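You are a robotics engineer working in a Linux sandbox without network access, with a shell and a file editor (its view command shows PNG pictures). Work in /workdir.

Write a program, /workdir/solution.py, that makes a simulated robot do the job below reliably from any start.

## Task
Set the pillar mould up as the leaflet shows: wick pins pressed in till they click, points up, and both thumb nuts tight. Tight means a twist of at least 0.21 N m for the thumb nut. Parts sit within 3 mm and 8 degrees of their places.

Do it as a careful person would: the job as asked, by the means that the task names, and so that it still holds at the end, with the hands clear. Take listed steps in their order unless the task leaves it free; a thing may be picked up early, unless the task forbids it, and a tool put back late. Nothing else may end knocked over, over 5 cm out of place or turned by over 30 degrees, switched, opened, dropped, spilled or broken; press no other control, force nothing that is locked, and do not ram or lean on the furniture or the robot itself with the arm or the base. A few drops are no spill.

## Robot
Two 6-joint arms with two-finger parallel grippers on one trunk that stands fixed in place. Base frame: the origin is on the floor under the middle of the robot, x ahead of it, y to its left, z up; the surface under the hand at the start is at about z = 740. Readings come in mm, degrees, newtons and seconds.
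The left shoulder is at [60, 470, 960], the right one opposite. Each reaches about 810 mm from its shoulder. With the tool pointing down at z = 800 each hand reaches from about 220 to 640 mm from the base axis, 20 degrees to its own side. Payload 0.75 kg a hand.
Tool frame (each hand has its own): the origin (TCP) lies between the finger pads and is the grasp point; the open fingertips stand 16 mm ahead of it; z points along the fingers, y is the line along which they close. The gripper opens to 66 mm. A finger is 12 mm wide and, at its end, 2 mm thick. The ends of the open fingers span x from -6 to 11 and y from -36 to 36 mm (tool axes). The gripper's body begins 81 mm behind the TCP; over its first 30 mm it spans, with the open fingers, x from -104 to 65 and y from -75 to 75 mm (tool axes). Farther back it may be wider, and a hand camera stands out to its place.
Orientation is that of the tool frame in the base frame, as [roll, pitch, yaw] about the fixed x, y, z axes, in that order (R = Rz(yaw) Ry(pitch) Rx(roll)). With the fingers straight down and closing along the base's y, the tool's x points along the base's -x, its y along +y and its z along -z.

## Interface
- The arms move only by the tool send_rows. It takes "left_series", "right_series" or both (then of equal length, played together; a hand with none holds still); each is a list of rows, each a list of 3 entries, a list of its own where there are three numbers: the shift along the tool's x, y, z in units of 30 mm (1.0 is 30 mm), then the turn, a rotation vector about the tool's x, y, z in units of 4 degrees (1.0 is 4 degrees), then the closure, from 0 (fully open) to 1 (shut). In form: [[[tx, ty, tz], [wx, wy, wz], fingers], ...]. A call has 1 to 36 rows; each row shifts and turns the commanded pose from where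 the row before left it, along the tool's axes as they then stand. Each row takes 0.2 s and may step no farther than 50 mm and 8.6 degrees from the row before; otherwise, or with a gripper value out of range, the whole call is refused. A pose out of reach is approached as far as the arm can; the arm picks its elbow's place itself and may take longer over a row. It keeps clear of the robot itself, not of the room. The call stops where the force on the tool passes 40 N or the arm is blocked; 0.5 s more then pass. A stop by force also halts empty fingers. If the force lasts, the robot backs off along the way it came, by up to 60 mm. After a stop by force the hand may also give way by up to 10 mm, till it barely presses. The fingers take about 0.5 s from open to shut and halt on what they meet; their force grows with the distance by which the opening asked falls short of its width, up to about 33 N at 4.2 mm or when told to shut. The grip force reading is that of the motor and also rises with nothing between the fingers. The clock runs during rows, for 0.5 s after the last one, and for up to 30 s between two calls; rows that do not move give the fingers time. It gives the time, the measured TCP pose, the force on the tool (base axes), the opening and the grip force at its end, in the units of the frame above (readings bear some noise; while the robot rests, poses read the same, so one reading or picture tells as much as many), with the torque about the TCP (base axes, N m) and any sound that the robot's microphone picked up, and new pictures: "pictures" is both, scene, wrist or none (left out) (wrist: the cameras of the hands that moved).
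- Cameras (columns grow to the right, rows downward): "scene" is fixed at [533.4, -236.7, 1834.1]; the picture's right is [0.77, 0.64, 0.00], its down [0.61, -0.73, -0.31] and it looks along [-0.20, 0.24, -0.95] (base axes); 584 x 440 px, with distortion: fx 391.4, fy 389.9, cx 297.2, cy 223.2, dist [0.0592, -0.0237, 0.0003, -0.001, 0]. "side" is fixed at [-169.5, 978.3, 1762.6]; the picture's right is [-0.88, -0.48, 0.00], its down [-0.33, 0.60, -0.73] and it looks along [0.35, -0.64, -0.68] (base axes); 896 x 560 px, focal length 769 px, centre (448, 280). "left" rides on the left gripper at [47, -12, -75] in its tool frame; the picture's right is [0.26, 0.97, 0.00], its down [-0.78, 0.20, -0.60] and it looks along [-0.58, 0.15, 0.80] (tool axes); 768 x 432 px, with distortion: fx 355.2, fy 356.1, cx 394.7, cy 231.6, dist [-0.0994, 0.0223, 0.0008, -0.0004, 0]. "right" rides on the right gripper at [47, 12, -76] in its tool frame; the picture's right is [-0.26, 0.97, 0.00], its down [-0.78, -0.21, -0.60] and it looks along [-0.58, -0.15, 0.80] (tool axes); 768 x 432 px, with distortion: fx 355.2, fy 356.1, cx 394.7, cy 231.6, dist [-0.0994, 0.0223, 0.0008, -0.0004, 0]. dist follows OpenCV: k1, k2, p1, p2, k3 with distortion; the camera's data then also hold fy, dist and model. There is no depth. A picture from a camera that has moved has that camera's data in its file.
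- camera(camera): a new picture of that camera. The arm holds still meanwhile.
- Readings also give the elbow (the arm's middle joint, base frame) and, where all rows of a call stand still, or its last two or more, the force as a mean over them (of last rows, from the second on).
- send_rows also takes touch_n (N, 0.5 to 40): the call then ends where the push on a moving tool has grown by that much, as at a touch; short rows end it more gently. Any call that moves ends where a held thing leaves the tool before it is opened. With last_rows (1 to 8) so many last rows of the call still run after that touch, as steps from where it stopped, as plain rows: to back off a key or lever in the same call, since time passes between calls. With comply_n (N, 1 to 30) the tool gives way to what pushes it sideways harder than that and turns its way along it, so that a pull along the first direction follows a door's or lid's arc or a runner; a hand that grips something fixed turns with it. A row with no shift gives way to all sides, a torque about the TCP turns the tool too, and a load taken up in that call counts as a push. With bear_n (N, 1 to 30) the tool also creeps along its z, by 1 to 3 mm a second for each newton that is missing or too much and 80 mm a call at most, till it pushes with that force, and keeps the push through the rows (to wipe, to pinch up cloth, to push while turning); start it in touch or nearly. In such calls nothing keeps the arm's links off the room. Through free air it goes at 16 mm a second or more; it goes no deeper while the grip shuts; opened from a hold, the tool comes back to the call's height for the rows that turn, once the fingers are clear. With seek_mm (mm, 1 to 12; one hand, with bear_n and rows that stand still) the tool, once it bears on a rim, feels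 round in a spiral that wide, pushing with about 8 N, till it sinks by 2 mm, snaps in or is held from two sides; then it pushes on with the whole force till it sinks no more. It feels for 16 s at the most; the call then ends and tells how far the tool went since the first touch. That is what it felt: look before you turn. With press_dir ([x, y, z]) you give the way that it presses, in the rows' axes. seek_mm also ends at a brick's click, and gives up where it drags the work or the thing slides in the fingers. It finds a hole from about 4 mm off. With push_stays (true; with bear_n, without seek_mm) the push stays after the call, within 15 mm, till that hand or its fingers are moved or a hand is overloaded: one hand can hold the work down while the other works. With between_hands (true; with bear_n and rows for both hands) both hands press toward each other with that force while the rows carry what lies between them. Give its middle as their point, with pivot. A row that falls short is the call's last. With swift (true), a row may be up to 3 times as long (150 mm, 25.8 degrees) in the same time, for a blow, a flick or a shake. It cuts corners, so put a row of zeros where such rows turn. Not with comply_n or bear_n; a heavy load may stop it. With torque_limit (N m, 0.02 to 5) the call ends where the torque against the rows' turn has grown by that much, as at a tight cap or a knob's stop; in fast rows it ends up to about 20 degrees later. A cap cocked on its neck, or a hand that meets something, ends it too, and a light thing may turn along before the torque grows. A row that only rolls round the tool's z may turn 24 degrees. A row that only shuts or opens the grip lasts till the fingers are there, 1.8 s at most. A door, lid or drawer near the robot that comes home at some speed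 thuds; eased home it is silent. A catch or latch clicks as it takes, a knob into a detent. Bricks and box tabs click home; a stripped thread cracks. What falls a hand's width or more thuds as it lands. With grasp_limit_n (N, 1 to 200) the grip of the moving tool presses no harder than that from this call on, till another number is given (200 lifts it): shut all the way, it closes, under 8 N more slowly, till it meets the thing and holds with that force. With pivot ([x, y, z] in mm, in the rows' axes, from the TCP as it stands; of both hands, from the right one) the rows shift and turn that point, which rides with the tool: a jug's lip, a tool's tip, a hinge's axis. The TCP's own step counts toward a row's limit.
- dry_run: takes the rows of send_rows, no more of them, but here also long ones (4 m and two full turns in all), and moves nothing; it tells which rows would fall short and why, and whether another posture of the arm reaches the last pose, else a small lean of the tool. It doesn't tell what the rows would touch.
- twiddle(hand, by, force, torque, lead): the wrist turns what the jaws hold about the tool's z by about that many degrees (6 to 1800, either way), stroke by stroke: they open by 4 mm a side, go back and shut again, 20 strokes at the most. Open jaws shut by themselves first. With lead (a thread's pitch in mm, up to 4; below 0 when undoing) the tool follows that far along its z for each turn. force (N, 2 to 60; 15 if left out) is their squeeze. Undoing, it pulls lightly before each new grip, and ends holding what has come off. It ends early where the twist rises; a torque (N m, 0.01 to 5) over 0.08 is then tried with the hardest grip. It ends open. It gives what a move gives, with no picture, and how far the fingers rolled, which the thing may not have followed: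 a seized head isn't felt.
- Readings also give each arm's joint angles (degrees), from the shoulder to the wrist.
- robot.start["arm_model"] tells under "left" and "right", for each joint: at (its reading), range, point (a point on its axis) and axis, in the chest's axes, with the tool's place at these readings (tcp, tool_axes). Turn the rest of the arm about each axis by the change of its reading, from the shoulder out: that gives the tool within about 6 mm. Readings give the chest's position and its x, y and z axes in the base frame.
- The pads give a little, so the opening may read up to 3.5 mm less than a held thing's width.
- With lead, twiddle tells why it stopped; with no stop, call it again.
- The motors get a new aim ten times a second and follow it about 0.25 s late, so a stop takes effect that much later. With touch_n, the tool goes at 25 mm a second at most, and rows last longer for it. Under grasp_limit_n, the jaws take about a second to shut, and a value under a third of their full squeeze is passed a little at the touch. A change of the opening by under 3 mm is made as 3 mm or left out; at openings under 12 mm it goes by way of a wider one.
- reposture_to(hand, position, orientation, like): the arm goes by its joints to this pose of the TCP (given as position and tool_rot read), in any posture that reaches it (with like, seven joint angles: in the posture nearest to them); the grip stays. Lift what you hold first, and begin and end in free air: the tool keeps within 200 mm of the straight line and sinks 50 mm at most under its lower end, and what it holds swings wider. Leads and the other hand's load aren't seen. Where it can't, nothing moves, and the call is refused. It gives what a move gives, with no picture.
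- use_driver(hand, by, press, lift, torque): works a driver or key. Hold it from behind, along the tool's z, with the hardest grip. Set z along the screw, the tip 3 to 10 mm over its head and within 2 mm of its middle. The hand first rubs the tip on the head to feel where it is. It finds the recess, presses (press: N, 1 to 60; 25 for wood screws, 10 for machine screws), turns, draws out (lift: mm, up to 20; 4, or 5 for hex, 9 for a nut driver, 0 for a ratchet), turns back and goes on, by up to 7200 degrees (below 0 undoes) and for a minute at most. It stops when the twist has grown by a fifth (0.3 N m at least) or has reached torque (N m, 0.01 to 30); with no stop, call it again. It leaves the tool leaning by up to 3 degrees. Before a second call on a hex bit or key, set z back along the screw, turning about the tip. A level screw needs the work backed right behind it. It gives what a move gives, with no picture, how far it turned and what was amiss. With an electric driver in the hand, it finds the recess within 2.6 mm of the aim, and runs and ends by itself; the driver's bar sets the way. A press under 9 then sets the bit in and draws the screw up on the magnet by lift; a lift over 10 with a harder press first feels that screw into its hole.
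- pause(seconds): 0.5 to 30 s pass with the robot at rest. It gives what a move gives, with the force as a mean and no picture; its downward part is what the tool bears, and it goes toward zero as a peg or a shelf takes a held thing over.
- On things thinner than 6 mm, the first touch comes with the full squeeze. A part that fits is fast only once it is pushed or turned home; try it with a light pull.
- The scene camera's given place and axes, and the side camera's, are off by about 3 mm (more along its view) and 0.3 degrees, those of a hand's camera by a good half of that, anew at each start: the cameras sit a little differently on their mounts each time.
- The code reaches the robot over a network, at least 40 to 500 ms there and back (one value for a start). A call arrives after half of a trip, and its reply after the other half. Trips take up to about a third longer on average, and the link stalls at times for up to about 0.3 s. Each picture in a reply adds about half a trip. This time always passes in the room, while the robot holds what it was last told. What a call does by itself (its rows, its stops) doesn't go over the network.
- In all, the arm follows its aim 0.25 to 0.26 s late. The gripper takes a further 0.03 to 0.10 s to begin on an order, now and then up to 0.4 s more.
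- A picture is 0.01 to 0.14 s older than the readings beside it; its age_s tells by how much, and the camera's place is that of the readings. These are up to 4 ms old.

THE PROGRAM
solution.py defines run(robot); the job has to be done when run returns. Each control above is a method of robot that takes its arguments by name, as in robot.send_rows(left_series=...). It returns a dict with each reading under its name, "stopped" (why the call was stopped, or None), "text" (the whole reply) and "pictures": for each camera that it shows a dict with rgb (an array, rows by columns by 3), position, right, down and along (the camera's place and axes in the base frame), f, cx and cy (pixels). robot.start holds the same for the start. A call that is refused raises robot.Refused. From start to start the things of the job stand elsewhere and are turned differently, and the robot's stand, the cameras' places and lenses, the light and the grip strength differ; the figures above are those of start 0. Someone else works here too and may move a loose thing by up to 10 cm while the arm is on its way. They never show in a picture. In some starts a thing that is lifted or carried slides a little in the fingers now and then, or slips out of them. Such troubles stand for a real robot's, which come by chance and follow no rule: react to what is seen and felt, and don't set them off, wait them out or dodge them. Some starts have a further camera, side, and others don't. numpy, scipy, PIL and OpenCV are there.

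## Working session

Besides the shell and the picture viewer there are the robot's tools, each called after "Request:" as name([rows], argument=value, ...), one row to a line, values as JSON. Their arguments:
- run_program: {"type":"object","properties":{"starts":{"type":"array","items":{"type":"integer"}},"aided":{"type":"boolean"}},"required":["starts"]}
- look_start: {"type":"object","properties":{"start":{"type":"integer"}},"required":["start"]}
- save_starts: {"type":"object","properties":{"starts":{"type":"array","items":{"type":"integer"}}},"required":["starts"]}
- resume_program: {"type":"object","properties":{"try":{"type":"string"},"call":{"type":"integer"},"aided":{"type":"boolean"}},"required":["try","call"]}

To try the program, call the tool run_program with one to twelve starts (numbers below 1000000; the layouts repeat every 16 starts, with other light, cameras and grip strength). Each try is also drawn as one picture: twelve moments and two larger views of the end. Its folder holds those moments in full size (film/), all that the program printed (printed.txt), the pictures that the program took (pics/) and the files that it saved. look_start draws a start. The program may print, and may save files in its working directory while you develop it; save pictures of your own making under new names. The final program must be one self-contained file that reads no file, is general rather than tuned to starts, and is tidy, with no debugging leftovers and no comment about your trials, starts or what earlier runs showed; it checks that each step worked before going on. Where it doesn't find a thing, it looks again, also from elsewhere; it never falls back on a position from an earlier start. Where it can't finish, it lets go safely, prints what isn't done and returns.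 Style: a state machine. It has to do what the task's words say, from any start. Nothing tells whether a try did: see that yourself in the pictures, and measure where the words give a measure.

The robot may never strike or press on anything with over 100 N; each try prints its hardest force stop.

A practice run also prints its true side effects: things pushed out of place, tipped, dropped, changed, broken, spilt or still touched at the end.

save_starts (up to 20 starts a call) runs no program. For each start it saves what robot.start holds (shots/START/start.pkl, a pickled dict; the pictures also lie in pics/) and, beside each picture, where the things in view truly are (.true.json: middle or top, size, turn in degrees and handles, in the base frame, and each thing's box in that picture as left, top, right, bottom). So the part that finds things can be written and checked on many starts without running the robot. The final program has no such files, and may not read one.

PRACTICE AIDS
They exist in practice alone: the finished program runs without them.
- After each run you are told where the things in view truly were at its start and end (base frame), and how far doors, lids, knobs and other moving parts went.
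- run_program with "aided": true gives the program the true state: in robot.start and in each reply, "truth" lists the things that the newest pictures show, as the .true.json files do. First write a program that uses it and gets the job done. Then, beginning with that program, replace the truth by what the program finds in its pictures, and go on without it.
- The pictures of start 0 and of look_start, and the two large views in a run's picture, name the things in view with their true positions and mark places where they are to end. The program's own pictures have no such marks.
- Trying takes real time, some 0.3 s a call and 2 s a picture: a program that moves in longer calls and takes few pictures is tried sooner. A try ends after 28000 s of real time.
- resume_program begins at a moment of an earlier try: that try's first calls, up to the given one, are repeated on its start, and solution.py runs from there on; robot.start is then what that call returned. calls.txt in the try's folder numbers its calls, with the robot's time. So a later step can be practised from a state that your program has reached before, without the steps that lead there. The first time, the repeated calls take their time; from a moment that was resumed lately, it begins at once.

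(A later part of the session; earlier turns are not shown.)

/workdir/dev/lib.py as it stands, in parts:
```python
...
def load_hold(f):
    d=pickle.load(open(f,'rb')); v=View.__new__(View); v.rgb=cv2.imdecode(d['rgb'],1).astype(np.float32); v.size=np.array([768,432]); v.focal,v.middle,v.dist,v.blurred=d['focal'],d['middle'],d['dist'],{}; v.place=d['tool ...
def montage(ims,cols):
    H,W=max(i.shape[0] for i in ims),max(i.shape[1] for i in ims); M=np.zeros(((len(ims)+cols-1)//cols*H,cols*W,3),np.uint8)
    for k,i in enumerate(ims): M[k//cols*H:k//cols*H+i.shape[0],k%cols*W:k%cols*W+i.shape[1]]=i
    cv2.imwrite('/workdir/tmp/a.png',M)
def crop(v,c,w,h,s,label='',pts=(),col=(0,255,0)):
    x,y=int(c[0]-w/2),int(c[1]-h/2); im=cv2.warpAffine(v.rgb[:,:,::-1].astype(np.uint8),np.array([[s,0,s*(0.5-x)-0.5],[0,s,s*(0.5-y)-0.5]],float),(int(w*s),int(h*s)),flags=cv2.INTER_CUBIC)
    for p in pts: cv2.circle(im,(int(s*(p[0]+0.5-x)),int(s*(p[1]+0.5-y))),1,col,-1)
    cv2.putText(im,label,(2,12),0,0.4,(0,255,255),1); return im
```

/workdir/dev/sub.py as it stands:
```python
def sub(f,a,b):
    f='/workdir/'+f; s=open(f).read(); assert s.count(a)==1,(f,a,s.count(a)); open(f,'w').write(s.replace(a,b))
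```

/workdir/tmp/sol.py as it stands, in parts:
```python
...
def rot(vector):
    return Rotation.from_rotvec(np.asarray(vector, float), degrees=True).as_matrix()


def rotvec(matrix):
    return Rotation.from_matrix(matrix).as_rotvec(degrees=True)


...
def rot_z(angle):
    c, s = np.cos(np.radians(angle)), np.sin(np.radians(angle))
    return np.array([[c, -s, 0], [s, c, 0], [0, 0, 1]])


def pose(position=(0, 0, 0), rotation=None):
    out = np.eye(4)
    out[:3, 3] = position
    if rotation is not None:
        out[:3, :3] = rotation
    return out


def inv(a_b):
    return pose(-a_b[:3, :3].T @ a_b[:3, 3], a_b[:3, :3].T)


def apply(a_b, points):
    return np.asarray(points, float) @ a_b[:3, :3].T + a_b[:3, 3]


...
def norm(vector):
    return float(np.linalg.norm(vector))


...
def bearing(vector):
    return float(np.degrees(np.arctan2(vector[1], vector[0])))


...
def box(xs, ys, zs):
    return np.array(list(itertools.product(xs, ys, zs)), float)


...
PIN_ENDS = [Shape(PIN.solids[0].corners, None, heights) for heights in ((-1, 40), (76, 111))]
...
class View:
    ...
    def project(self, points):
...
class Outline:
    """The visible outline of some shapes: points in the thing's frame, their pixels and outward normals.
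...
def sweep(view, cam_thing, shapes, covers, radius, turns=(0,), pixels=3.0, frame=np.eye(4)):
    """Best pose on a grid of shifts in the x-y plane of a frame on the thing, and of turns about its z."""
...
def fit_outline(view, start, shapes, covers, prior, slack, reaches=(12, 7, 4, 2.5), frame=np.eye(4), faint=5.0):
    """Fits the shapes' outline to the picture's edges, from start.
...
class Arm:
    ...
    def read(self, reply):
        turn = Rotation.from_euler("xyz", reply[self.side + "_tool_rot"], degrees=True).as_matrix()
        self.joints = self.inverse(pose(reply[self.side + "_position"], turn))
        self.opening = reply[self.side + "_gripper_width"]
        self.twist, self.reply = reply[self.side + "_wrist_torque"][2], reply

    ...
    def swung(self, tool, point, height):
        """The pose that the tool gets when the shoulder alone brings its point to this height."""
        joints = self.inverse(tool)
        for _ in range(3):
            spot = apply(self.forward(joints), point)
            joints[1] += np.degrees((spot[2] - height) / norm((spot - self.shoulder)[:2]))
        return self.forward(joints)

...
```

```bash
cd /workdir && cat build.py dev/x_log.py dev/x_setup.py dev/x_aided.py dev/lib.py dev/f.py dev/g.sh dev/pin1.py dev/plan_test.py dev/sub.py; cut -c1-1500 dev/x_layouts.py; ls runs | tail -20
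```

```text
import glob,sys
s=''.join(open(f).read() for f in sorted(glob.glob('/workdir/src/*.py')))
for f in sys.argv[1:]: s+='\n\n'+open('/workdir/dev/'+f+'.py').read()
open('/workdir/solution.py','w').write(s); compile(s,'solution.py','exec'); print(len(s.splitlines()),'lines')
import pickle,sys,time
np.set_printoptions(suppress=True,linewidth=200,precision=2)
_LOG=open('log.txt','w'); _N=[0]; _STATE={'truth':None}
def note(*a): print(_N[0],*a,file=_LOG,flush=True)
def _chain():
    f=sys._getframe(2); n=[]
    while f and f.f_code.co_name!='run': n.append(f.f_code.co_name); f=f.f_back
    return '<'.join([x for x in n if x not in('send','send_rows','follow','wrapped')][:3])
class Spy:
    def __init__(s,robot): s.r=robot; s.start=robot.start; s.Refused=robot.Refused; s.n=0
    def __getattr__(s,name):
        def call(**kw):
            r=getattr(s.r,name)(**kw); _N[0]+=1
            if r.get('truth'): _STATE['truth']=r['truth']
            if name=='camera': note('camera',kw['camera'],_chain()); return r
            side=kw.get('hand') or ('left' if 'left_series' in kw else 'right')
            extra=[l for l in r['text'].split('\n') if l and not l.startswith(('t:','left_','right_','chest','picture','truth','stops so')) and 'joints allow' not in l]
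            note(_chain(),side[0],'t%.0f'%r['t'],np.array(r[side+'_position']),'F',np.array(r[side+'_wrist_force']).round(),'T',r[side+'_wrist_torque'][2],'w',r[side+'_gripper_width'],int(r[side+'_finger_force']),' | '.join(extra)[:300])
            return r
        return call
_fit=fit_outline
def _draw(view,f,shapes,covers):
    if not hasattr(view,'im'): view.im=cv2.resize(view.rgb[:,:,::-1].astype(np.uint8),None,fx=2,fy=2,interpolation=cv2.INTER_CUBIC); view.n=_N[0]
    for p in (Outline(view,f.pose,shapes,covers,4).pixels+0.5)*2-0.5: cv2.circle(view.im,(int(round(p[0])),int(round(p[1]))),1,(0,255,0) if f.share>0.6 else (255,0,255),-1)
    cv2.imwrite('fit_%04d.jpg'%view.n,view.im[::-1,::-1],[cv2.IMWRITE_JPEG_QUALITY,85])
def fit_outline(view,start,shapes,covers,prior,*a,**k):
    f=_fit(view,start,shapes,covers,prior,*a,**k); who=sys._getframe(1).f_code.co_name; f.shapes,f.covers=shapes,covers
    if who not in('sight','calibrate') or view.size[0]!=768: return f
    th=sys._getframe(1).f_locals.get('thing')
    note('   fit',th.model.name if th else who,'%.2f'%f.share,f.count,'d',twist_of(inv(prior)@f.pose).round(1)); _draw(view,f,shapes,covers)
    return f
_ch=Hands.check_hold
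def _check_hold(s,arm,view,*a,**k):
    h=arm.hold; pickle.dump(dict(rgb=cv2.imencode('.png',view.rgb.astype(np.uint8))[1],focal=view.focal,middle=view.middle,dist=view.dist,mount=arm.mount,hold=h,opening=arm.opening,name=arm.load.model.name,tool=arm.tool),open('hold_%04d.pkl'%_N[0],'wb'))
    f=_ch(s,arm,view,*a,**k); _draw(view,Fit(inv(arm.mount)@arm.hold,f.hits),PIN_ENDS if arm.load.model is PIN else f.shapes,f.covers); g=(0,0,arm.load.model.grip-8)
    note('   hold',arm.load.model.name,'%.2f'%f.share,f.count,'slid',(apply(arm.hold,g)-apply(h,g)).round(1),rotvec(arm.hold[:3,:3]@h[:3,:3].T).round(1)); return f
Hands.check_hold=_check_hold
def tru(name,near=None):
    T=[t for t in _STATE['truth'] or [] if name in t['name']]
    if near is not None: T=sorted(T,key=lambda t:norm(np.array(t['centre'][:2])-near[:2]))[:1]
    return [(t['centre'],t['yaw'],t['tilt']) for t in T]
def _traced(cls,name,show):
    f=getattr(cls,name)
    def wrapped(s,*a,**k):
        r=f(s,*a,**k); note('##',name,*show(s,r,*a)); return r
    setattr(cls,name,wrapped)
def _tilt(g): return round(float(np.degrees(np.arccos(-g[2,2]))))
_traced(Job,'choose',lambda s,r:(r.name,s.next_pull and np.array(s.next_pull)) if r.name=='PULL' else (r.name,s.move.arm.side,s.move.thing.model.name,'tilt',_tilt(s.move.take),s.site.seat[0,3] if s.site else s.spot[:2,3]) if r.name=='PICK' else (r.name,))
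_traced(Hands,'enter',lambda s,r,arm,door:(arm.load.model.name,r,'tilt',_tilt(arm.tool),rot_z(-yaw_of(arm.tool))@((arm.tool@arm.hold)[:3,3]-door[:3,3])))
_traced(Hands,'pull',lambda s,r,base,*a:(r,base.position,'%.1f'%yaw_of(base.place),tru('base')))
def run(robot):
    Job(Spy(robot)).run()
M={'mould base':BASE,'parts board':BOARD,'pin block':BLOCK,'leaflet':LEAFLET}
M.update({k+' mould tube':v for k,v in TUBES.items()})
def fill(room,lay):
    room.things=[Thing(M[n],pose((x,y,z),rot_z(a))) for n,x,y,z,a in lay if n in M]
    room.things+=[Thing(p,pose(at),t) for t in room.things for p,at in STOCK.get(t.model,[])]
    room.note_bounds()
def setup(robot):
    H=Hands(Spy(robot)); seen=[t for t in robot.start['truth']]
    lay=max(LAYOUTS.values(),key=lambda L:sum((t['name'],t['centre'][0],t['centre'][1]) in [l[:3] for l in L] for t in seen))
    fill(H.room,lay)
    for A in H.arms: H.park(A)
    return H,H.room.of
def _survey(self):
    seen=self.robot.start['truth']
    lay=max(LAYOUTS.values(),key=lambda L:sum((t['name'],t['centre'][0],t['centre'][1]) in [l[:3] for l in L] for t in seen))
    fill(self.room,lay); self.base=self.room.of(BASE)[0]
    for A in self.hands.arms: self.hands.park(A)
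    for c in self.robot.start['pictures']:
        if c in('scene','side'): pickle.dump(self.robot.camera(camera=c)['pictures'][c],open(c+'.pkl','wb'))
    return State.CALIBRATE
Job.survey=_survey
import sys,os,pickle,time,glob; os.system('cd /workdir && cp solution.py tmp/keep.py; python3 build.py x_layouts x_setup >/dev/null && cp solution.py tmp/sol.py; cp tmp/keep.py solution.py; rm -f tmp/a.png'); sys.path.insert(0,'/workdir/tmp')
from sol import *
np.set_printoptions(suppress=True,linewidth=200,precision=2)
PARTS={p.name:p for p in [PIN,BAR,WASHER,NUT,*TUBES.values()]}
def load_hold(f):
    d=pickle.load(open(f,'rb')); v=View.__new__(View); v.rgb=cv2.imdecode(d['rgb'],1).astype(np.float32); v.size=np.array([768,432]); v.focal,v.middle,v.dist,v.blurred=d['focal'],d['middle'],d['dist'],{}; v.place=d['tool']@d['mount']; return d,v
def montage(ims,cols):
    H,W=max(i.shape[0] for i in ims),max(i.shape[1] for i in ims); M=np.zeros(((len(ims)+cols-1)//cols*H,cols*W,3),np.uint8)
    for k,i in enumerate(ims): M[k//cols*H:k//cols*H+i.shape[0],k%cols*W:k%cols*W+i.shape[1]]=i
    cv2.imwrite('/workdir/tmp/a.png',M)
def crop(v,c,w,h,s,label='',pts=(),col=(0,255,0)):
    x,y=int(c[0]-w/2),int(c[1]-h/2); im=cv2.warpAffine(v.rgb[:,:,::-1].astype(np.uint8),np.array([[s,0,s*(0.5-x)-0.5],[0,s,s*(0.5-y)-0.5]],float),(int(w*s),int(h*s)),flags=cv2.INTER_CUBIC)
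    for p in pts: cv2.circle(im,(int(s*(p[0]+0.5-x)),int(s*(p[1]+0.5-y))),1,col,-1)
    cv2.putText(im,label,(2,12),0,0.4,(0,255,255),1); return im
# f.py run cols scale x,y,w,h n n n ... : crops of fit overlays (upright, 2x)
import sys,cv2,glob,os,numpy as np
run,cols,sc,box,*ns=sys.argv[1:]; cols=int(cols); sc=float(sc); x,y,w,h=map(int,box.split(',')) if ',' in box else (0,0,1536,864)
d=sorted(glob.glob(f'/workdir/runs/*{run}'))[-1]; ims=[]
if os.path.exists('/workdir/tmp/a.png'): os.remove('/workdir/tmp/a.png')
for n in ns:
    im=cv2.imread(f'{d}/fit_{int(n):04d}.jpg')[y:y+h,x:x+w]; im=cv2.resize(im,None,fx=sc,fy=sc,interpolation=cv2.INTER_AREA if sc<1 else cv2.INTER_CUBIC)
    cv2.putText(im,n,(4,16),0,0.55,(0,255,255),1); ims.append(im)
H,W=ims[0].shape[:2]; M=np.zeros(((len(ims)+cols-1)//cols*H,cols*W,3),np.uint8)
for k,i in enumerate(ims): M[k//cols*H:k//cols*H+H,k%cols*W:k%cols*W+W]=i
cv2.imwrite('/workdir/tmp/a.png',M)
#!/bin/bash
# g.sh RUN from to : compact log lines
f=$(ls -d /workdir/runs/*$1 | tail -1)/log.txt
awk -v a=$2 -v b=$3 '$1>=a && $1<=b' $f | grep -v " camera " | sed -E 's/ +/ /g; s/\[ /[/g; s/\. / /g; s/\.\]/]/g; s/ t[0-9]+//' | cut -c1-${4:-170}
from lib import *
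ims=[]
for f in sorted(glob.glob('/workdir/runs/021*/hold_*.pkl')):
    d,v=load_hold(f)
    if d['name']!='wick pin' or (d['tool']@d['hold'])[2,3]<815: continue
    cp=inv(d['mount'])@d['hold']; c=v.project(apply(cp,[(0,0,8)]))[0]
    side=inv(d['hold'])[:3,1]
    ims.append(crop(v,c,40,80,4,f.split('start')[1][:2]+f[-8:-4],v.project(apply(cp,[side*5,-side*5]))))
montage(ims,9)
import sys,os,pickle,time; os.system('cd /workdir && python3 build.py x_layouts x_setup >/dev/null && cp solution.py tmp/sol.py'); sys.path.insert(0,'/workdir/tmp')
from sol import *
class R: start=pickle.load(open('/workdir/shots/0/start.pkl','rb'))
arms=[Arm(R,'left'),Arm(R,'right')]; ims=[]
def px(p): return np.int32(np.c_[(650-p[:,1])*0.3,(880-p[:,0])*0.3].round())
for n,lay in LAYOUTS.items():
    room=Room(); fill(room,lay); steps=leaflet_steps(); base=room.of(BASE)[0]
    im=np.full((230,390,3),255,np.uint8); cv2.putText(im,str(n),(3,14),0,0.5,(0,0,0))
    for t in room.things: cv2.polylines(im,[cv2.convexHull(px(apply(t.place,t.model.solids[0].corners)))],True,(0,0,0))
    for a in arms: cv2.circle(im,tuple(px(a.shoulder[None])[0].tolist()),int(560*0.3),(200,200,200))
    for grp,col in ((steps[:2],(0,0,255)),(steps[2:],(255,0,0))):
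        t0=time.time(); P=StandPlanner(room,arms,grp); pulls,blk=P.search(); tr=P.track(pulls)
        print(n,'%.1fs'%(time.time()-t0),[tuple(int(v) for v in p) for p in pulls],[b.model.name for b in blk],tr[-1].round(),[round(float(P.ease(tr[-1:],s)[0]),2) for st in grp for s in st])
        base.place=stand_pose(tr[-1]); room.things=[t for t in room.things if t.model not in TUBES.values()]
        cv2.polylines(im,[cv2.convexHull(px(apply(base.place,PLATE.corners)))],True,col)
        for x in POST_X: cv2.polylines(im,[px(spots(tr,[(x,0)])[:,0])],False,col)
    ims.append(im)
cv2.imwrite('/workdir/tmp/a.png',np.vstack([np.hstack(ims[k:k+4]) for k in range(0,16,4)]))
def sub(f,a,b):
    f='/workdir/'+f; s=open(f).read(); assert s.count(a)==1,(f,a,s.count(a)); open(f,'w').write(s.replace(a,b))
LAYOUTS={0: [('mould base', 379.0, 114.0, 740.0, 172.0), ('square mould tube', 425.0, 449.0, 740.0, -119.0), ('round mould tube', 298.0, 496.0, 740.0, -5.0), ('hexagonal mould tube', 295.0, 298.0, 740.0, -42.0), ('bridge bar', 421.0, -274.0, 766.0, -112.0), ('washer', 372.0, -167.0, 762.0, -112.0), ('washer', 352.0, -218.0, 762.0, -112.0), ('wick pin', 509.0, 378.0, 748.0, -93.0), ('wick pin', 506.0, 328.0, 748.0, -93.0), ('wick pin', 504.0, 279.0, 748.0, -93.0), ('thumb nut', 332.0, -268.0, 762.0, -112.0), ('thumb nut', 312.0, -318.0, 762.0, -112.0), ('parts board', 379.0, -258.0, 740.0, -112.0), ('leaflet', 657.0, 67.0, 740.0, -91.0), ('pin block', 508.0, 329.0, 740.0, -93.0)], 1: [('mould base', 536.0, 4.0, 740.0, 60.0), ('square mould tube', 433.0, 254.0, 740.0, -42.0), ('round mould tube', 527.0, 290.0, 740.0, 134.0), ('hexagonal mould tube', 370.0, -103.0, 740.0, 150.0), ('bridge bar', 579.0, -401.0, 766.0, -115.0), ('washer', 536.0, -292.0, 762.0, -115.0), ('washer', 514.0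, -341.0, 762.0, -115.0), ('wick pin', 640.0, 343.0, 748.0, -100.0), ('wick pin', 631.0, 294.0, 748.0, -100.0), ('wick pin', 622.0, 245.0, 748.0, -100.0), ('thumb nut', 491.0, -390.0, 762.0, -115.0), ('thumb nut', 468.0, -439.0, 762.0, -115.0), ('parts board', 539.0, -382.0, 740.0, -115.0), ('leaflet', 794.0, -77.0, 740.0, -87.0), ('pin block', 633.0, 295.0, 740.0, -100.0)], 2: [('mould base', 396.0, 19.0, 740.0, -79.0), ('square mould tube', 350.0, 318.0, 740.0, 143.0), ('round mould tube', 474.0, 44
008_start7
009_start7
010_start7
011_start10
011_start3
012_start10
012_start3
013_start15
014_start15
015_start15
016_start15
017_start7
018_start7
019_start7
020_start14
020_start2
021_start0
021_start11
021_start14
021_start2
```

```bash
cd /workdir/dev && python3 pin1.py && ./g.sh 021_start2 225 245 260
```

```text
225 hold hexagonal tube 0.94 404 slid [-0.1 -0.1 -0.4] [0.3 -0 0.1]
225 fit base 1.00 79 d [0 -0.3 -0.7 0 0.1 -0.2]
226 glide<fit<fit l [387.6 31.1 871.6] F [2 -3 5] T -0.04 w 46.3 20 
227 hold hexagonal tube 0.97 419 slid [0 0 -0] [0 0 -0]
227 fit base 0.80 122 d [0.1 0.6 0.3 -0 -0 -0.1]
228 glide<enter<fit l [387.6 31.6 854.9] F [1 -3 4] T 0.03 w 46.3 21 
229 enter<fit<fit l [386.5 33.8 844 ] F [-3 4 2] T 0.0 w 46.3 21 
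230 glide<enter<fit l [386.8 33.3 840.7] F [0 1 5] T 0.09 w 46.3 21 
231 glide<enter<fit l [386.5 33.4 836.7] F [1 -1 5] T 0.0 w 46.3 21 
231 ## enter hexagonal tube True tilt 5 [0.07 -0.34 -10.12]
232 press<let_go<fit l [386.5 33.4 835.9] F [7 -10 2] T 0.04 w 46.3 21 
233 grip<let_go<fit l [386.8 33.3 835.5] F [9 -11 -1] T 0.03 w 57.3 0 
234 glide<let_go<fit l [385.6 33.6 902.4] F [-0 -0 -6] T 0.01 w 57.3 0 
234 ## choose PULL [122 0 150]
235 grip<pull<<genexpr> r [219.9 -479.8 1062.4] F [-1 1 -0] T 0.0 w 65.9 0 
236 travel<park<travel l [235.6 467.3 1063.7] F [9 -1 4] T 0.03 w 57.3 0 
237 travel<travel<pull r [382.1 -17.2 900.5] F [-11 -16 -1] T 0.0 w 65.9 0 
238 fit base 0.95 121 d [-0.4 -0.7 -1 -0.1 0 0.5]
239 grip<pull<<genexpr> r [382.3 -16.4 900.8] F [-8 -12 0] T 0.0 w 36.0 0 
240 nudge<settle<pull r [392.5 -14.2 910.2] F [-12 -14 -2] T -0.02 w 36.0 0 
241 glide<pull<<genexpr> r [392.3 -12 830.4] F [3 4 4] T -0.05 w 36.0 0 
242 nudge<settle<pull r [391.5 -13.7 825.4] F [2 4 4] T -0.05 w 36.0 0 
243 grip<pull<<genexpr> r [392.1 -14 824.6] F [3 5 8] T -0.04 w 17.8 21 
244 pull<<genexpr><pull r [392.6 -53.6 822.9] F [-2 -2 -0] T -0.03 w 0.0 16 stopped in row 8 (right hand): the held thing left the tool; the commanded pose is now the measured one
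245 travel<park<finish r [223 -481.2 1059.4] F [9 0 4] T 0.05 w 0.0 16 
```

View /workdir/tmp/a.png

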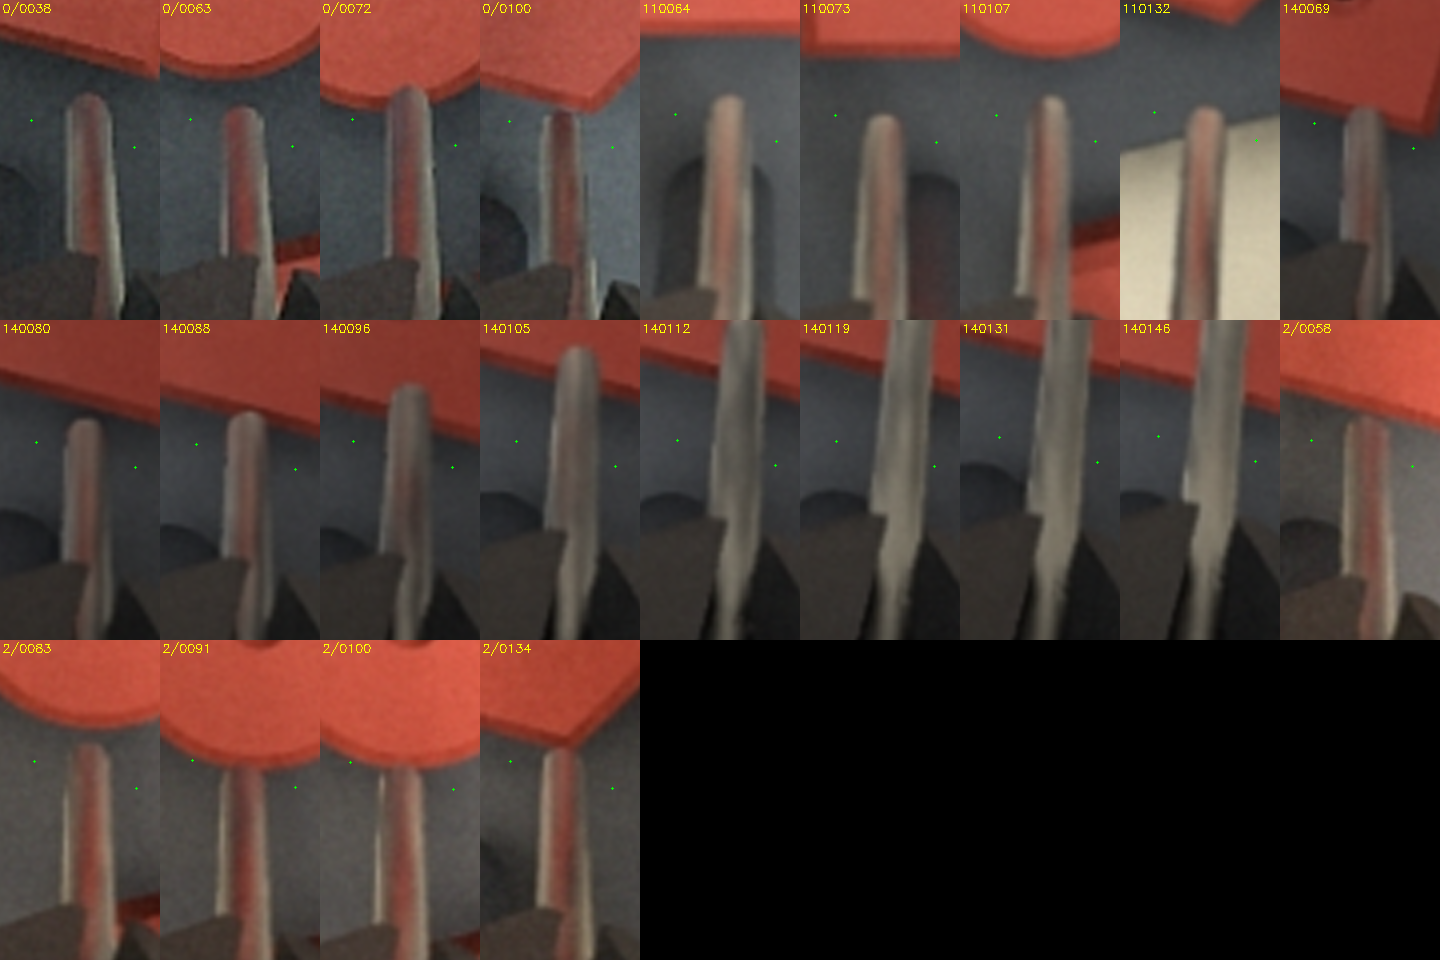

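```bash
cd /workdir/dev && cat > ../src/25_held.py <<'EOF'


# ---------------------------------------------------------------- a part between the fingers

def fit_between_pads(view, prior, pads, marks, covers, swing):
    """The best fit of a held part, which can only slide and swing in the x-y plane of pads."""
    starts = [prior] + [sweep(view, prior, marks, covers, radius, turns, pixels, pads)
                        for radius, turns, pixels in ((3, (0,), 2.0), (14, (0,), 3.0), (14, range(-12, 13, 3), 3.0))]
    fits = [fit_outline(view, start, marks, covers, start, (1.5, 1.5, 0.3, 0.2, 0.2, swing), (6, 4, 2.5, 2.5), pads)
            for start in starts]
    return max(fits, key=lambda fit: fit.share - 0.03 * fits.index(fit))


def swing_to_foot(view, cam_pin, axis):
    """Swings a pin about its upper end till its lower end is where the picture shows it. Also tells how plain that end is."""
    top, swings = pose((0, 0, 95)), np.arange(-16, 16, 0.08)
    poses = np.array([cam_pin @ top @ pose(rotation=rot(axis * swing)) @ inv(top) for swing in swings])
    beside_and_on = np.array([(0, -3.4, 0), (0, 3.4, 0), (1.5, -1.3, 0), (2, 0, 0), (1.5, 1.3, 0)])
    heights = np.arange(-9.5, 10)
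    points = beside_and_on @ rot_z(bearing(inv(cam_pin)[:3, 3])).T + box([0], [0], heights)[:, None]
    colours = view.colours(view.project(np.einsum("sij,hkj->shki", poses[:, :3, :3], points) + poses[:, None, None, :3, 3]), 0.6)
    contrast = np.linalg.norm(colours[:, :, 2:, None] - colours[:, :, None, :2], axis=-1).min(3).mean(2)
    score = contrast / (contrast + 40) @ np.sign(heights) / len(heights) * (1 - np.abs(swings) / 50)
    return poses[score.argmax()], score.max()


def fit_held_pin(view, prior, pads):
    """A pin's upper end tells how far it has slid, and its lower end how far it has swung."""
    for _ in range(2):
        fit = fit_between_pads(view, prior, pads, PIN_ENDS[1:], [], 0.1)
        prior, plainness = swing_to_foot(view, fit.pose, pads[:3, 2])
        if plainness < 0.05:
            return fit
    return fit_outline(view, prior, PIN_ENDS, [], prior, (1, 1, 0.3, 0.3, 0.3, 0.5), (2.5, 2.5), pads)
EOF
cat > pin2.py <<'EOF'
from lib import *
ims=[]
for f in sorted(glob.glob('/workdir/runs/%s*/hold_*.pkl'%sys.argv[1])):
    d,v=load_hold(f)
    if d['name']!='wick pin' or (d['tool']@d['hold'])[2,3]<800: continue
    prior=inv(d['mount'])@d['hold']; pads=inv(d['hold'])@pose((2,0,10),rot((90,0,0))); t0=time.time()
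    fit=fit_held_pin(v,prior,pads); t=time.time()-t0; cp=fit.pose; p2,sc=swing_to_foot(v,cp,pads[:3,2]); h=d['mount']@cp
    name=f.split('start')[1].split('/')[0]+' '+f[-8:-4]
    print(name,'%.2f %d sc %.2f'%(fit.share,fit.count,sc),'foot',(h-d['hold'])[:3,3].round(1),'rot',rotvec(h[:3,:3]@d['hold'][:3,:3].T).round(1),'pad',apply(h,(0,0,h[2,3]-8)).round(1),'swing-fit',(d['mount']@p2-h)[0,3].round(2),'%.2fs'%t)
    c=v.project(apply(cp,[(0,0,8)]))[0]
    ims.append(crop(v,c,40,60,4,name,Outline(v,cp,PIN_ENDS[:1],[],3).pixels))
montage(ims,9)
EOF
python3 pin2.py 021
```

```text
0 0038 0.84 126 sc 0.13 foot [ 2.1 -0.1 -1. ] rot [-0.1  0.6  0. ] pad [ 3.4 -0.2  8. ] swing-fit -0.27 0.70s
0 0063 0.60 91 sc 0.24 foot [ 6.6 -0.8 -0.8] rot [0.4 3.6 0. ] pad [ 4.8 -0.5  8.1] swing-fit 0.66 0.65s
0 0072 0.76 113 sc 0.25 foot [ 2.6 -0.2  0.1] rot [ 0.2  3.3 -0. ] pad [ 1.7 -0.1  8.1] swing-fit 1.06 0.66s
0 0100 0.75 112 sc 0.23 foot [ 4.6 -0.3 -0.2] rot [0.4 3.3 0. ] pad [3.9 0.1 8.1] swing-fit 0.4 0.66s
11 0064 0.92 131 sc 0.20 foot [ 1.3  0.1 -0.8] rot [-0.1 -0.1  0. ] pad [ 3.8 -0.1  8.2] swing-fit 0.13 0.53s
11 0073 0.94 132 sc 0.25 foot [-0.6 -0.  -0.3] rot [-0.1 -1.  -0. ] pad [ 3.9 -0.2  8.1] swing-fit -0.0 0.54s
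11 0107 0.73 103 sc 0.24 foot [ 9.  -0.7 -1.1] rot [ 0.3  4.5 -0.1] pad [ 7.1 -0.4  8.8] swing-fit 0.13 0.50s
11 0132 0.87 127 sc 0.19 foot [-0.1 -0.  -0.6] rot [ 0.1 -0.3 -0. ] pad [2.7 0.  8.7] swing-fit 0.26 0.49s
14 0069 0.86 116 sc 0.21 foot [ 2.1 -0.2 -0.2] rot [0.1 1.1 0. ] pad [ 2.7 -0.1  8. ] swing-fit -0.0 0.55s
14 0080 0.81 111 sc 0.13 foot [ 4.4 -0.7  0.6] rot [ 0.4  3.1 -0. ] pad [ 3.5 -0.3  8. ] swing-fit 0.93 0.55s
14 0088 0.88 121 sc 0.21 foot [ 3.9 -0.6  0.2] rot [ 0.4  2.6 -0. ] pad [ 2.9 -0.2  8. ] swing-fit 0.66 0.59s
14 0096 0.87 123 sc 0.24 foot [ 4.9 -0.5  0.1] rot [ 0.4  4.7 -0. ] pad [ 2.  -0.   8.1] swing-fit 0.4 0.56s
14 0105 0.94 135 sc 0.26 foot [ 8.3 -0.9  0.4] rot [ 0.6  6.2 -0. ] pad [1.9 0.  8.2] swing-fit 0.53 0.55s
14 0112 0.87 128 sc 0.18 foot [10.8 -1.  -0.5] rot [ 0.7  8.2 -0. ] pad [1.5 0.1 8.4] swing-fit 0.92 0.53s
14 0119 0.55 65 sc 0.10 foot [-15.5   1.3  -0.2] rot [-0.7 -6.3  0. ] pad [-12.7   1.2   8.4] swing-fit -23.08 0.51s
14 0131 0.83 110 sc 0.11 foot [-3.6  1.2 -0.7] rot [-0.7 -1.6 -0. ] pad [-7.2  1.4  8. ] swing-fit -7.42 0.45s
14 0146 0.83 104 sc 0.08 foot [-11.3   1.6  -0.2] rot [-1.  -6.6 -0. ] pad [-11.5   1.8   8.2] swing-fit -21.95 0.45s
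2 0058 0.50 76 sc 0.17 foot [16.4  0.1 -0.2] rot [ 0.  9. -0.] pad [9.7 0.1 8.6] swing-fit 0.13 0.62s
2 0083 0.81 120 sc 0.23 foot [ 6.3 -0.4  0.3] rot [ 0.1  3.1 -0. ] pad [ 5.6 -0.3  8.1] swing-fit 0.13 0.63s
2 0091 0.88 128 sc 0.24 foot [ 1.5 -0.6 -0.5] rot [ 0.3  0.6 -0. ] pad [ 4.8 -0.5  8. ] swing-fit 0.53 0.72s
2 0100 0.86 125 sc 0.24 foot [ 1.4 -0.6  1.1] rot [ 0.4  1.3 -0. ] pad [ 4.6 -0.5  8. ] swing-fit -0.13 0.65s
2 0134 0.90 131 sc 0.24 foot [ 4.2 -0.9 -0.9] rot [ 0.5  1.9 -0. ] pad [ 5.3 -0.5  8. ] swing-fit 0.66 0.64s
```

View /workdir/tmp/a.png

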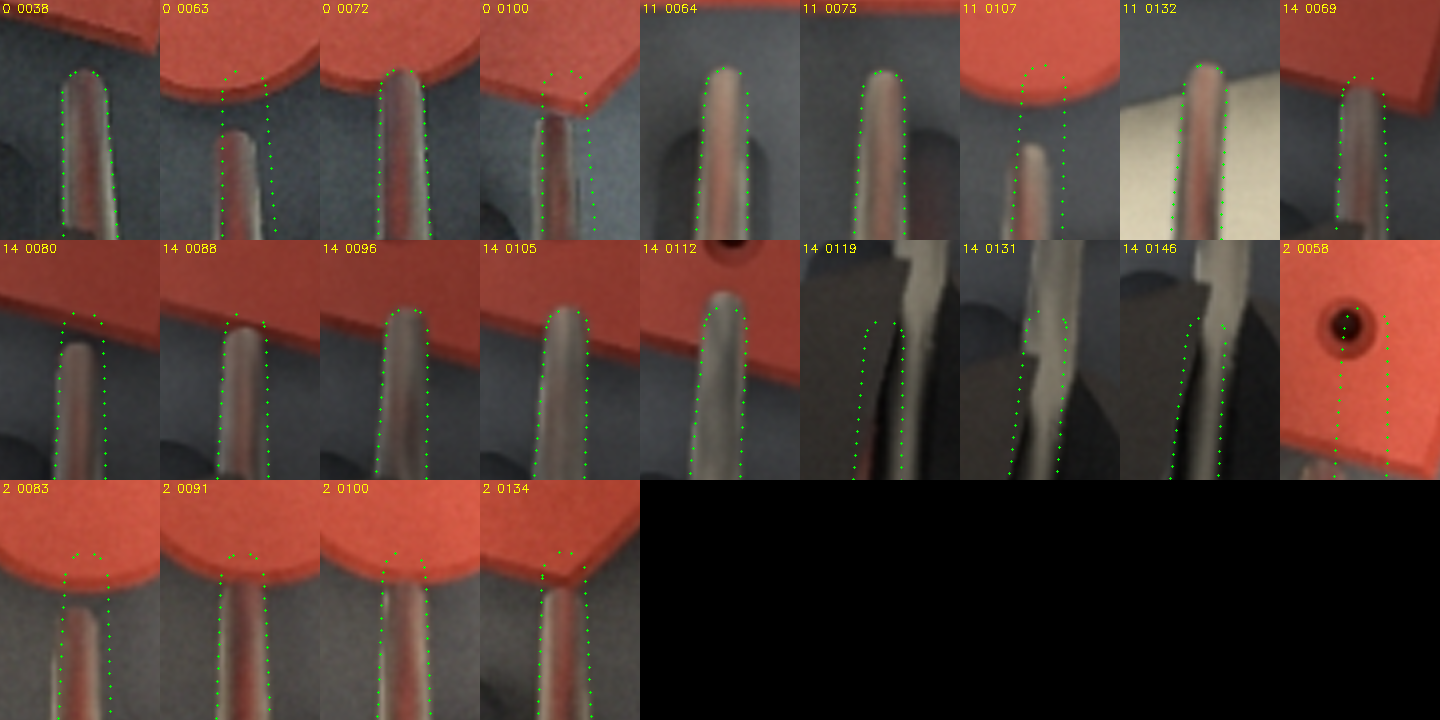

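```bash
cd /workdir/dev && python3 - <<'EOF'
from sub import sub
sub('src/25_held.py',"""    beside_and_on = np.array([(0, -3.4, 0), (0, 3.4, 0), (1.5, -1.3, 0), (2, 0, 0), (1.5, 1.3, 0)])
    heights = np.arange(-9.5, 10)
""","""    beside_and_on, heights = box([1.8], (-3.4, 3.4, -1.1, 0, 1.1), [0]), np.r_[-9.5:10, 12:30:3]
""")
sub('src/25_held.py',"""contrast / (contrast + 40) @ np.sign(heights) / len(heights) * (1 - np.abs(swings) / 50)""","""contrast / (contrast + 40) @ np.sign(heights) / len(heights) * (1 - np.abs(swings) / 80)""")
EOF
python3 pin2.py 021
```

```text
0 0038 0.84 126 sc 0.25 foot [ 2.1 -0.1 -1. ] rot [-0.1  0.7  0. ] pad [ 3.4 -0.2  8. ] swing-fit -0.13 0.70s
0 0063 0.80 115 sc 0.27 foot [ 0.7 -0.1 -0.6] rot [-0.1 -0.1  0. ] pad [ 2.3 -0.3  8. ] swing-fit 0.27 0.65s
0 0072 0.80 119 sc 0.30 foot [ 2.5 -0.2 -0. ] rot [ 0.2  2.9 -0. ] pad [ 1.9 -0.1  8.1] swing-fit 0.53 0.66s
0 0100 0.75 111 sc 0.22 foot [ 2.9  0.1 -0.3] rot [0.1 2.  0. ] pad [3.3 0.2 8. ] swing-fit 0.8 0.66s
11 0064 0.92 130 sc 0.33 foot [ 1.4  0.  -0.8] rot [-0.1 -0.1  0. ] pad [ 3.9 -0.1  8.2] swing-fit 0.13 0.52s
11 0073 0.92 130 sc 0.32 foot [-0.4 -0.1 -0.9] rot [-0.  -0.8 -0. ] pad [ 4.  -0.2  8.2] swing-fit 0.13 0.54s
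11 0107 0.93 129 sc 0.31 foot [ 1.6 -0.2 -1.7] rot [-0.  -0.2  0. ] pad [ 4.  -0.2  8.2] swing-fit 0.13 0.51s
11 0132 0.87 127 sc 0.31 foot [-0.1 -0.  -0.6] rot [ 0.1 -0.4 -0. ] pad [2.7 0.  8.7] swing-fit 0.26 0.48s
14 0069 0.90 121 sc 0.30 foot [ 1.3 -0.  -0.3] rot [-0.   0.6  0. ] pad [ 2.4 -0.1  8. ] swing-fit -0.0 0.55s
14 0080 0.86 119 sc 0.23 foot [ 4.1 -0.8  0.2] rot [ 0.5  2.9 -0. ] pad [ 3.4 -0.3  8. ] swing-fit 0.4 0.58s
14 0088 0.87 118 sc 0.29 foot [ 2.9 -0.4  0.1] rot [ 0.2  1.9 -0. ] pad [ 2.5 -0.1  8. ] swing-fit 0.13 0.57s
14 0096 0.87 123 sc 0.29 foot [ 4.9 -0.5  0.1] rot [ 0.4  4.7 -0. ] pad [ 2.  -0.   8.1] swing-fit 0.26 0.57s
14 0105 0.92 133 sc 0.31 foot [ 8.3 -0.9  0.4] rot [ 0.6  6.2 -0. ] pad [ 2.  -0.   8.2] swing-fit 0.26 0.54s
14 0112 0.79 106 sc 0.16 foot [-1.1  0.4 -0.1] rot [-0.4 -0.3 -0. ] pad [-3.1  0.6  8. ] swing-fit -0.66 0.51s
14 0119 0.85 113 sc 0.18 foot [-2.5  1.5 -0.1] rot [-0.7  1.7 -0. ] pad [-6.8  1.3  8. ] swing-fit -1.06 0.48s
14 0131 0.84 114 sc 0.19 foot [ 0.3  1.1 -0.4] rot [-0.6  0.8 -0. ] pad [-5.4  1.4  8.1] swing-fit -0.0 0.47s
14 0146 0.84 116 sc 0.17 foot [ 3.   0.6 -0. ] rot [-0.3  2.1 -0. ] pad [-4.7  1.3  8.2] swing-fit 1.19 0.47s
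2 0058 0.80 106 sc 0.18 foot [-4.5  0.8 -1.3] rot [-0.6 -4.1 -0. ] pad [0.7 0.3 8.2] swing-fit -2.51 0.58s
2 0083 0.91 127 sc 0.24 foot [0.9 0.1 0.8] rot [-0.2 -0.5  0. ] pad [ 3.4 -0.1  8. ] swing-fit -0.0 0.63s
2 0091 0.92 133 sc 0.24 foot [-0.8  0.  -0.8] rot [-0.1 -0.9 -0. ] pad [ 3.8 -0.3  8. ] swing-fit -0.4 0.66s
2 0100 0.90 128 sc 0.25 foot [-1.1  0.1  1. ] rot [-0.1 -0.3 -0. ] pad [ 3.5 -0.2  8. ] swing-fit -0.13 0.64s
2 0134 0.93 133 sc 0.26 foot [ 2.  -0.4 -1.1] rot [ 0.1  0.5 -0. ] pad [ 4.4 -0.3  8. ] swing-fit 0.13 0.62s
```

View /workdir/tmp/a.png

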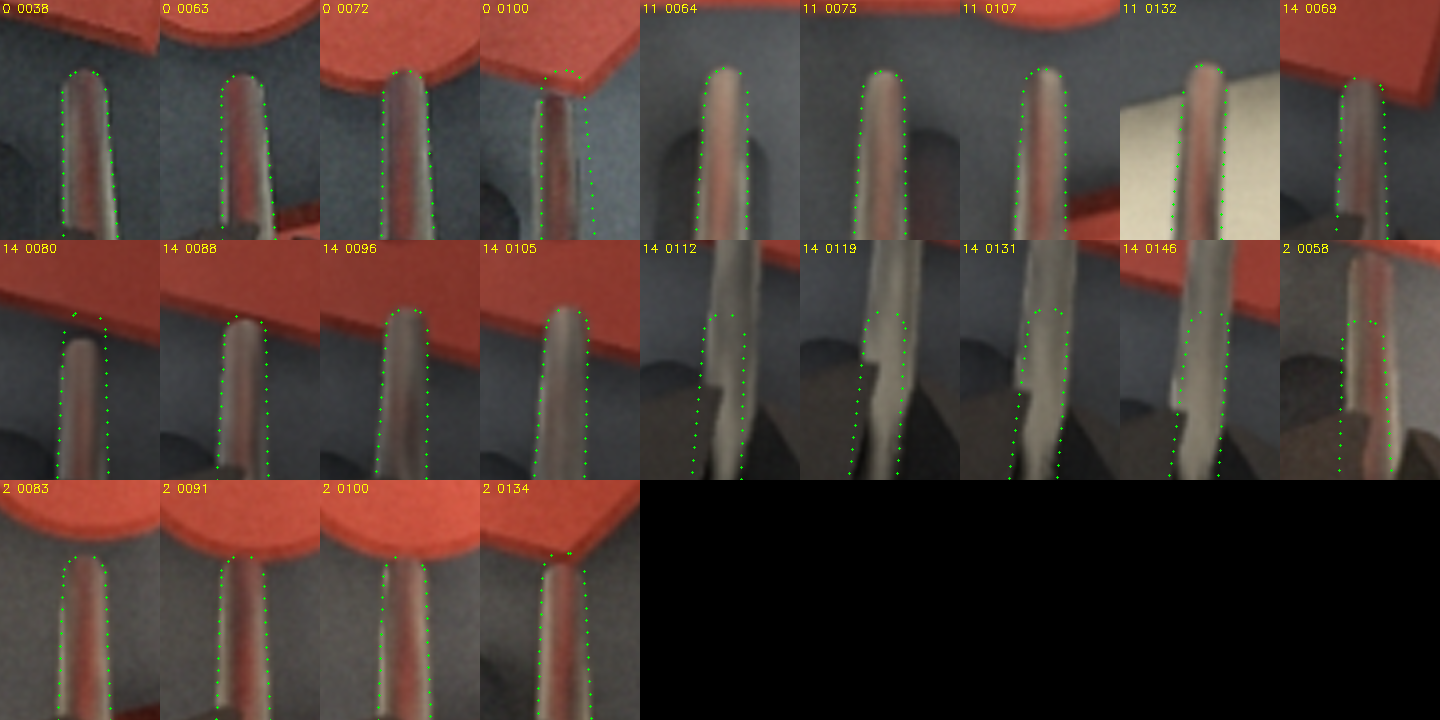

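```bash
cd /workdir/dev && python3 - <<'EOF'
from sub import sub
s=open('/workdir/src/25_held.py').read()
a=s.index('def swing_to_foot'); b=s.index('def fit_held_pin')
s=s[:a]+'''def swing_to_foot(view, cam_pin):
    """Swings a pin about its upper end till its lower end is where the picture shows it. Also tells how plain that end is."""
    facing = pose((0, 0, 95), rot_z(bearing(inv(cam_pin)[:3, 3])))
    swings = box(np.arange(-2.4, 2.5, 0.24), np.arange(-14, 14, 0.1), [0])
    turns = Rotation.from_rotvec(swings, degrees=True).as_matrix()
    beside_and_on, heights = box([1.8], (-3.2, 3.2, -1.1, 0, 1.1), [-95]), np.r_[-9.75:10:1.5, 12:28:4]
    points = (beside_and_on + box([0], [0], heights)[:, None]) @ turns.transpose(0, 2, 1)[:, None]
    colours = view.colours(view.project(apply(cam_pin @ facing, points).astype(np.float32)), 0.6)
    contrast = np.abs(colours[:, :, 2:, None] - colours[:, :, None, :2]).sum(-1).min(3).mean(2)
    score = contrast / (contrast + 50) @ np.sign(heights) / len(heights) * (1 - np.abs(swings) @ (0.03, 0.01, 0))
    return cam_pin @ facing @ pose(rotation=turns[score.argmax()]) @ inv(facing), score.max()


'''+s[b:].replace(', pads[:3, 2])',')')
open('/workdir/src/25_held.py','w').write(s)
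s=open('pin2.py').read().replace(',pads[:3,2])',')').replace("montage(ims,9)","    if len(ims)%4==1: tips.append(crop(v,v.project(apply(cp,[(0,0,104)]))[0],53,80,3,name,Outline(v,cp,PIN_ENDS[1:],[],3).pixels))\nmontage(ims+tips[:5],9)").replace("ims=[]","ims=[];tips=[]"); open('pin2.py','w').write(s)
EOF
python3 pin2.py 021 | cut -c1-130
```

```text
0 0038 0.83 126 sc 0.27 foot [ 2.2 -0.2 -1.1] rot [-0.1  0.6  0. ] pad [ 3.4 -0.2  8. ] swing-fit -0.35 0.82s
0 0063 0.79 114 sc 0.28 foot [ 0.7 -0.1 -0.6] rot [-0.1 -0.1  0. ] pad [ 2.3 -0.3  8. ] swing-fit 0.28 0.73s
0 0072 0.81 120 sc 0.33 foot [ 2.5 -0.2 -0. ] rot [ 0.2  3.  -0. ] pad [ 1.9 -0.2  8.1] swing-fit 0.27 0.73s
0 0100 0.71 113 sc 0.30 foot [16.  -5.3 -0.2] rot [ 3.7 10.7 -0. ] pad [ 8.6 -2.   9.1] swing-fit 0.03 0.75s
11 0064 0.92 130 sc 0.36 foot [ 1.4 -0.  -1. ] rot [-0.1 -0.1  0. ] pad [ 3.9 -0.1  8.2] swing-fit 0.32 0.60s
11 0073 0.94 131 sc 0.34 foot [-0.6 -0.  -0.3] rot [-0.1 -1.   0. ] pad [ 3.9 -0.2  8.1] swing-fit 0.16 0.62s
11 0107 0.94 130 sc 0.33 foot [ 1.6 -0.2 -1.7] rot [-0.  -0.2  0. ] pad [ 4.  -0.2  8.2] swing-fit 0.16 0.58s
11 0132 0.86 126 sc 0.35 foot [-0.  -0.1 -0.7] rot [ 0.1 -0.4 -0. ] pad [ 2.8 -0.   8.7] swing-fit 0.24 0.58s
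14 0069 0.90 120 sc 0.33 foot [ 1.2 -0.1 -0.3] rot [0.  0.5 0. ] pad [ 2.3 -0.1  8. ] swing-fit 0.22 0.64s
14 0080 0.86 119 sc 0.25 foot [ 4.3 -0.9  0.2] rot [ 0.6  3.1 -0. ] pad [ 3.4 -0.4  8. ] swing-fit 0.16 0.64s
14 0088 0.90 122 sc 0.32 foot [ 2.6 -0.5  0.1] rot [ 0.2  1.7 -0. ] pad [ 2.4 -0.1  8. ] swing-fit 0.39 0.66s
14 0096 0.89 125 sc 0.33 foot [ 5.  -0.6  0. ] rot [ 0.5  4.7 -0. ] pad [ 2.  -0.1  8.1] swing-fit 0.32 0.66s
14 0105 0.92 132 sc 0.35 foot [ 8.5 -1.   0.3] rot [ 0.7  6.3 -0.1] pad [ 2.1 -0.1  8.2] swing-fit 0.32 0.67s
14 0112 0.85 133 sc 0.35 foot [20.4 -3.1 -2.1] rot [ 1.9 14.1 -0.2] pad [ 6.3 -0.9  9.3] swing-fit 0.32 0.64s
14 0119 0.93 143 sc 0.39 foot [21.4 -2.4 -2.9] rot [ 1.6 16.3 -0.3] pad [ 5.2 -0.6  9.8] swing-fit 0.09 0.62s
14 0131 0.82 110 sc 0.29 foot [ 0.   1.4 -0.3] rot [-0.8  0.8  0. ] pad [-5.6  1.5  8.1] swing-fit -8.03 0.60s
14 0146 0.93 141 sc 0.38 foot [18.8 -2.8 -2.2] rot [ 1.7 11.9 -0.4] pad [ 3.1 -0.2  9.5] swing-fit -0.07 0.59s
2 0058 0.75 116 sc 0.28 foot [16.  -2.6 -0.6] rot [ 1.6  9.1 -0. ] pad [ 9.3 -1.1  8.6] swing-fit 0.73 0.73s
2 0083 0.72 115 sc 0.31 foot [18.8 -3.5 -0.7] rot [ 2.1 10.9 -0. ] pad [11.4 -1.7  8.9] swing-fit 0.16 0.76s
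2 0091 0.66 105 sc 0.30 foot [14.9 -2.6  0. ] rot [ 1.6  8.8 -0. ] pad [10.9 -1.5  8.6] swing-fit 0.0 0.79s
2 0100 0.91 128 sc 0.29 foot [-1.1  0.1  0.9] rot [-0.1 -0.3 -0. ] pad [ 3.5 -0.2  8. ] swing-fit -0.06 0.73s
2 0134 0.88 129 sc 0.30 foot [ 3.5 -0.9 -1. ] rot [0.4 1.4 0. ] pad [ 5.1 -0.5  8. ] swing-fit -0.27 0.73s
```

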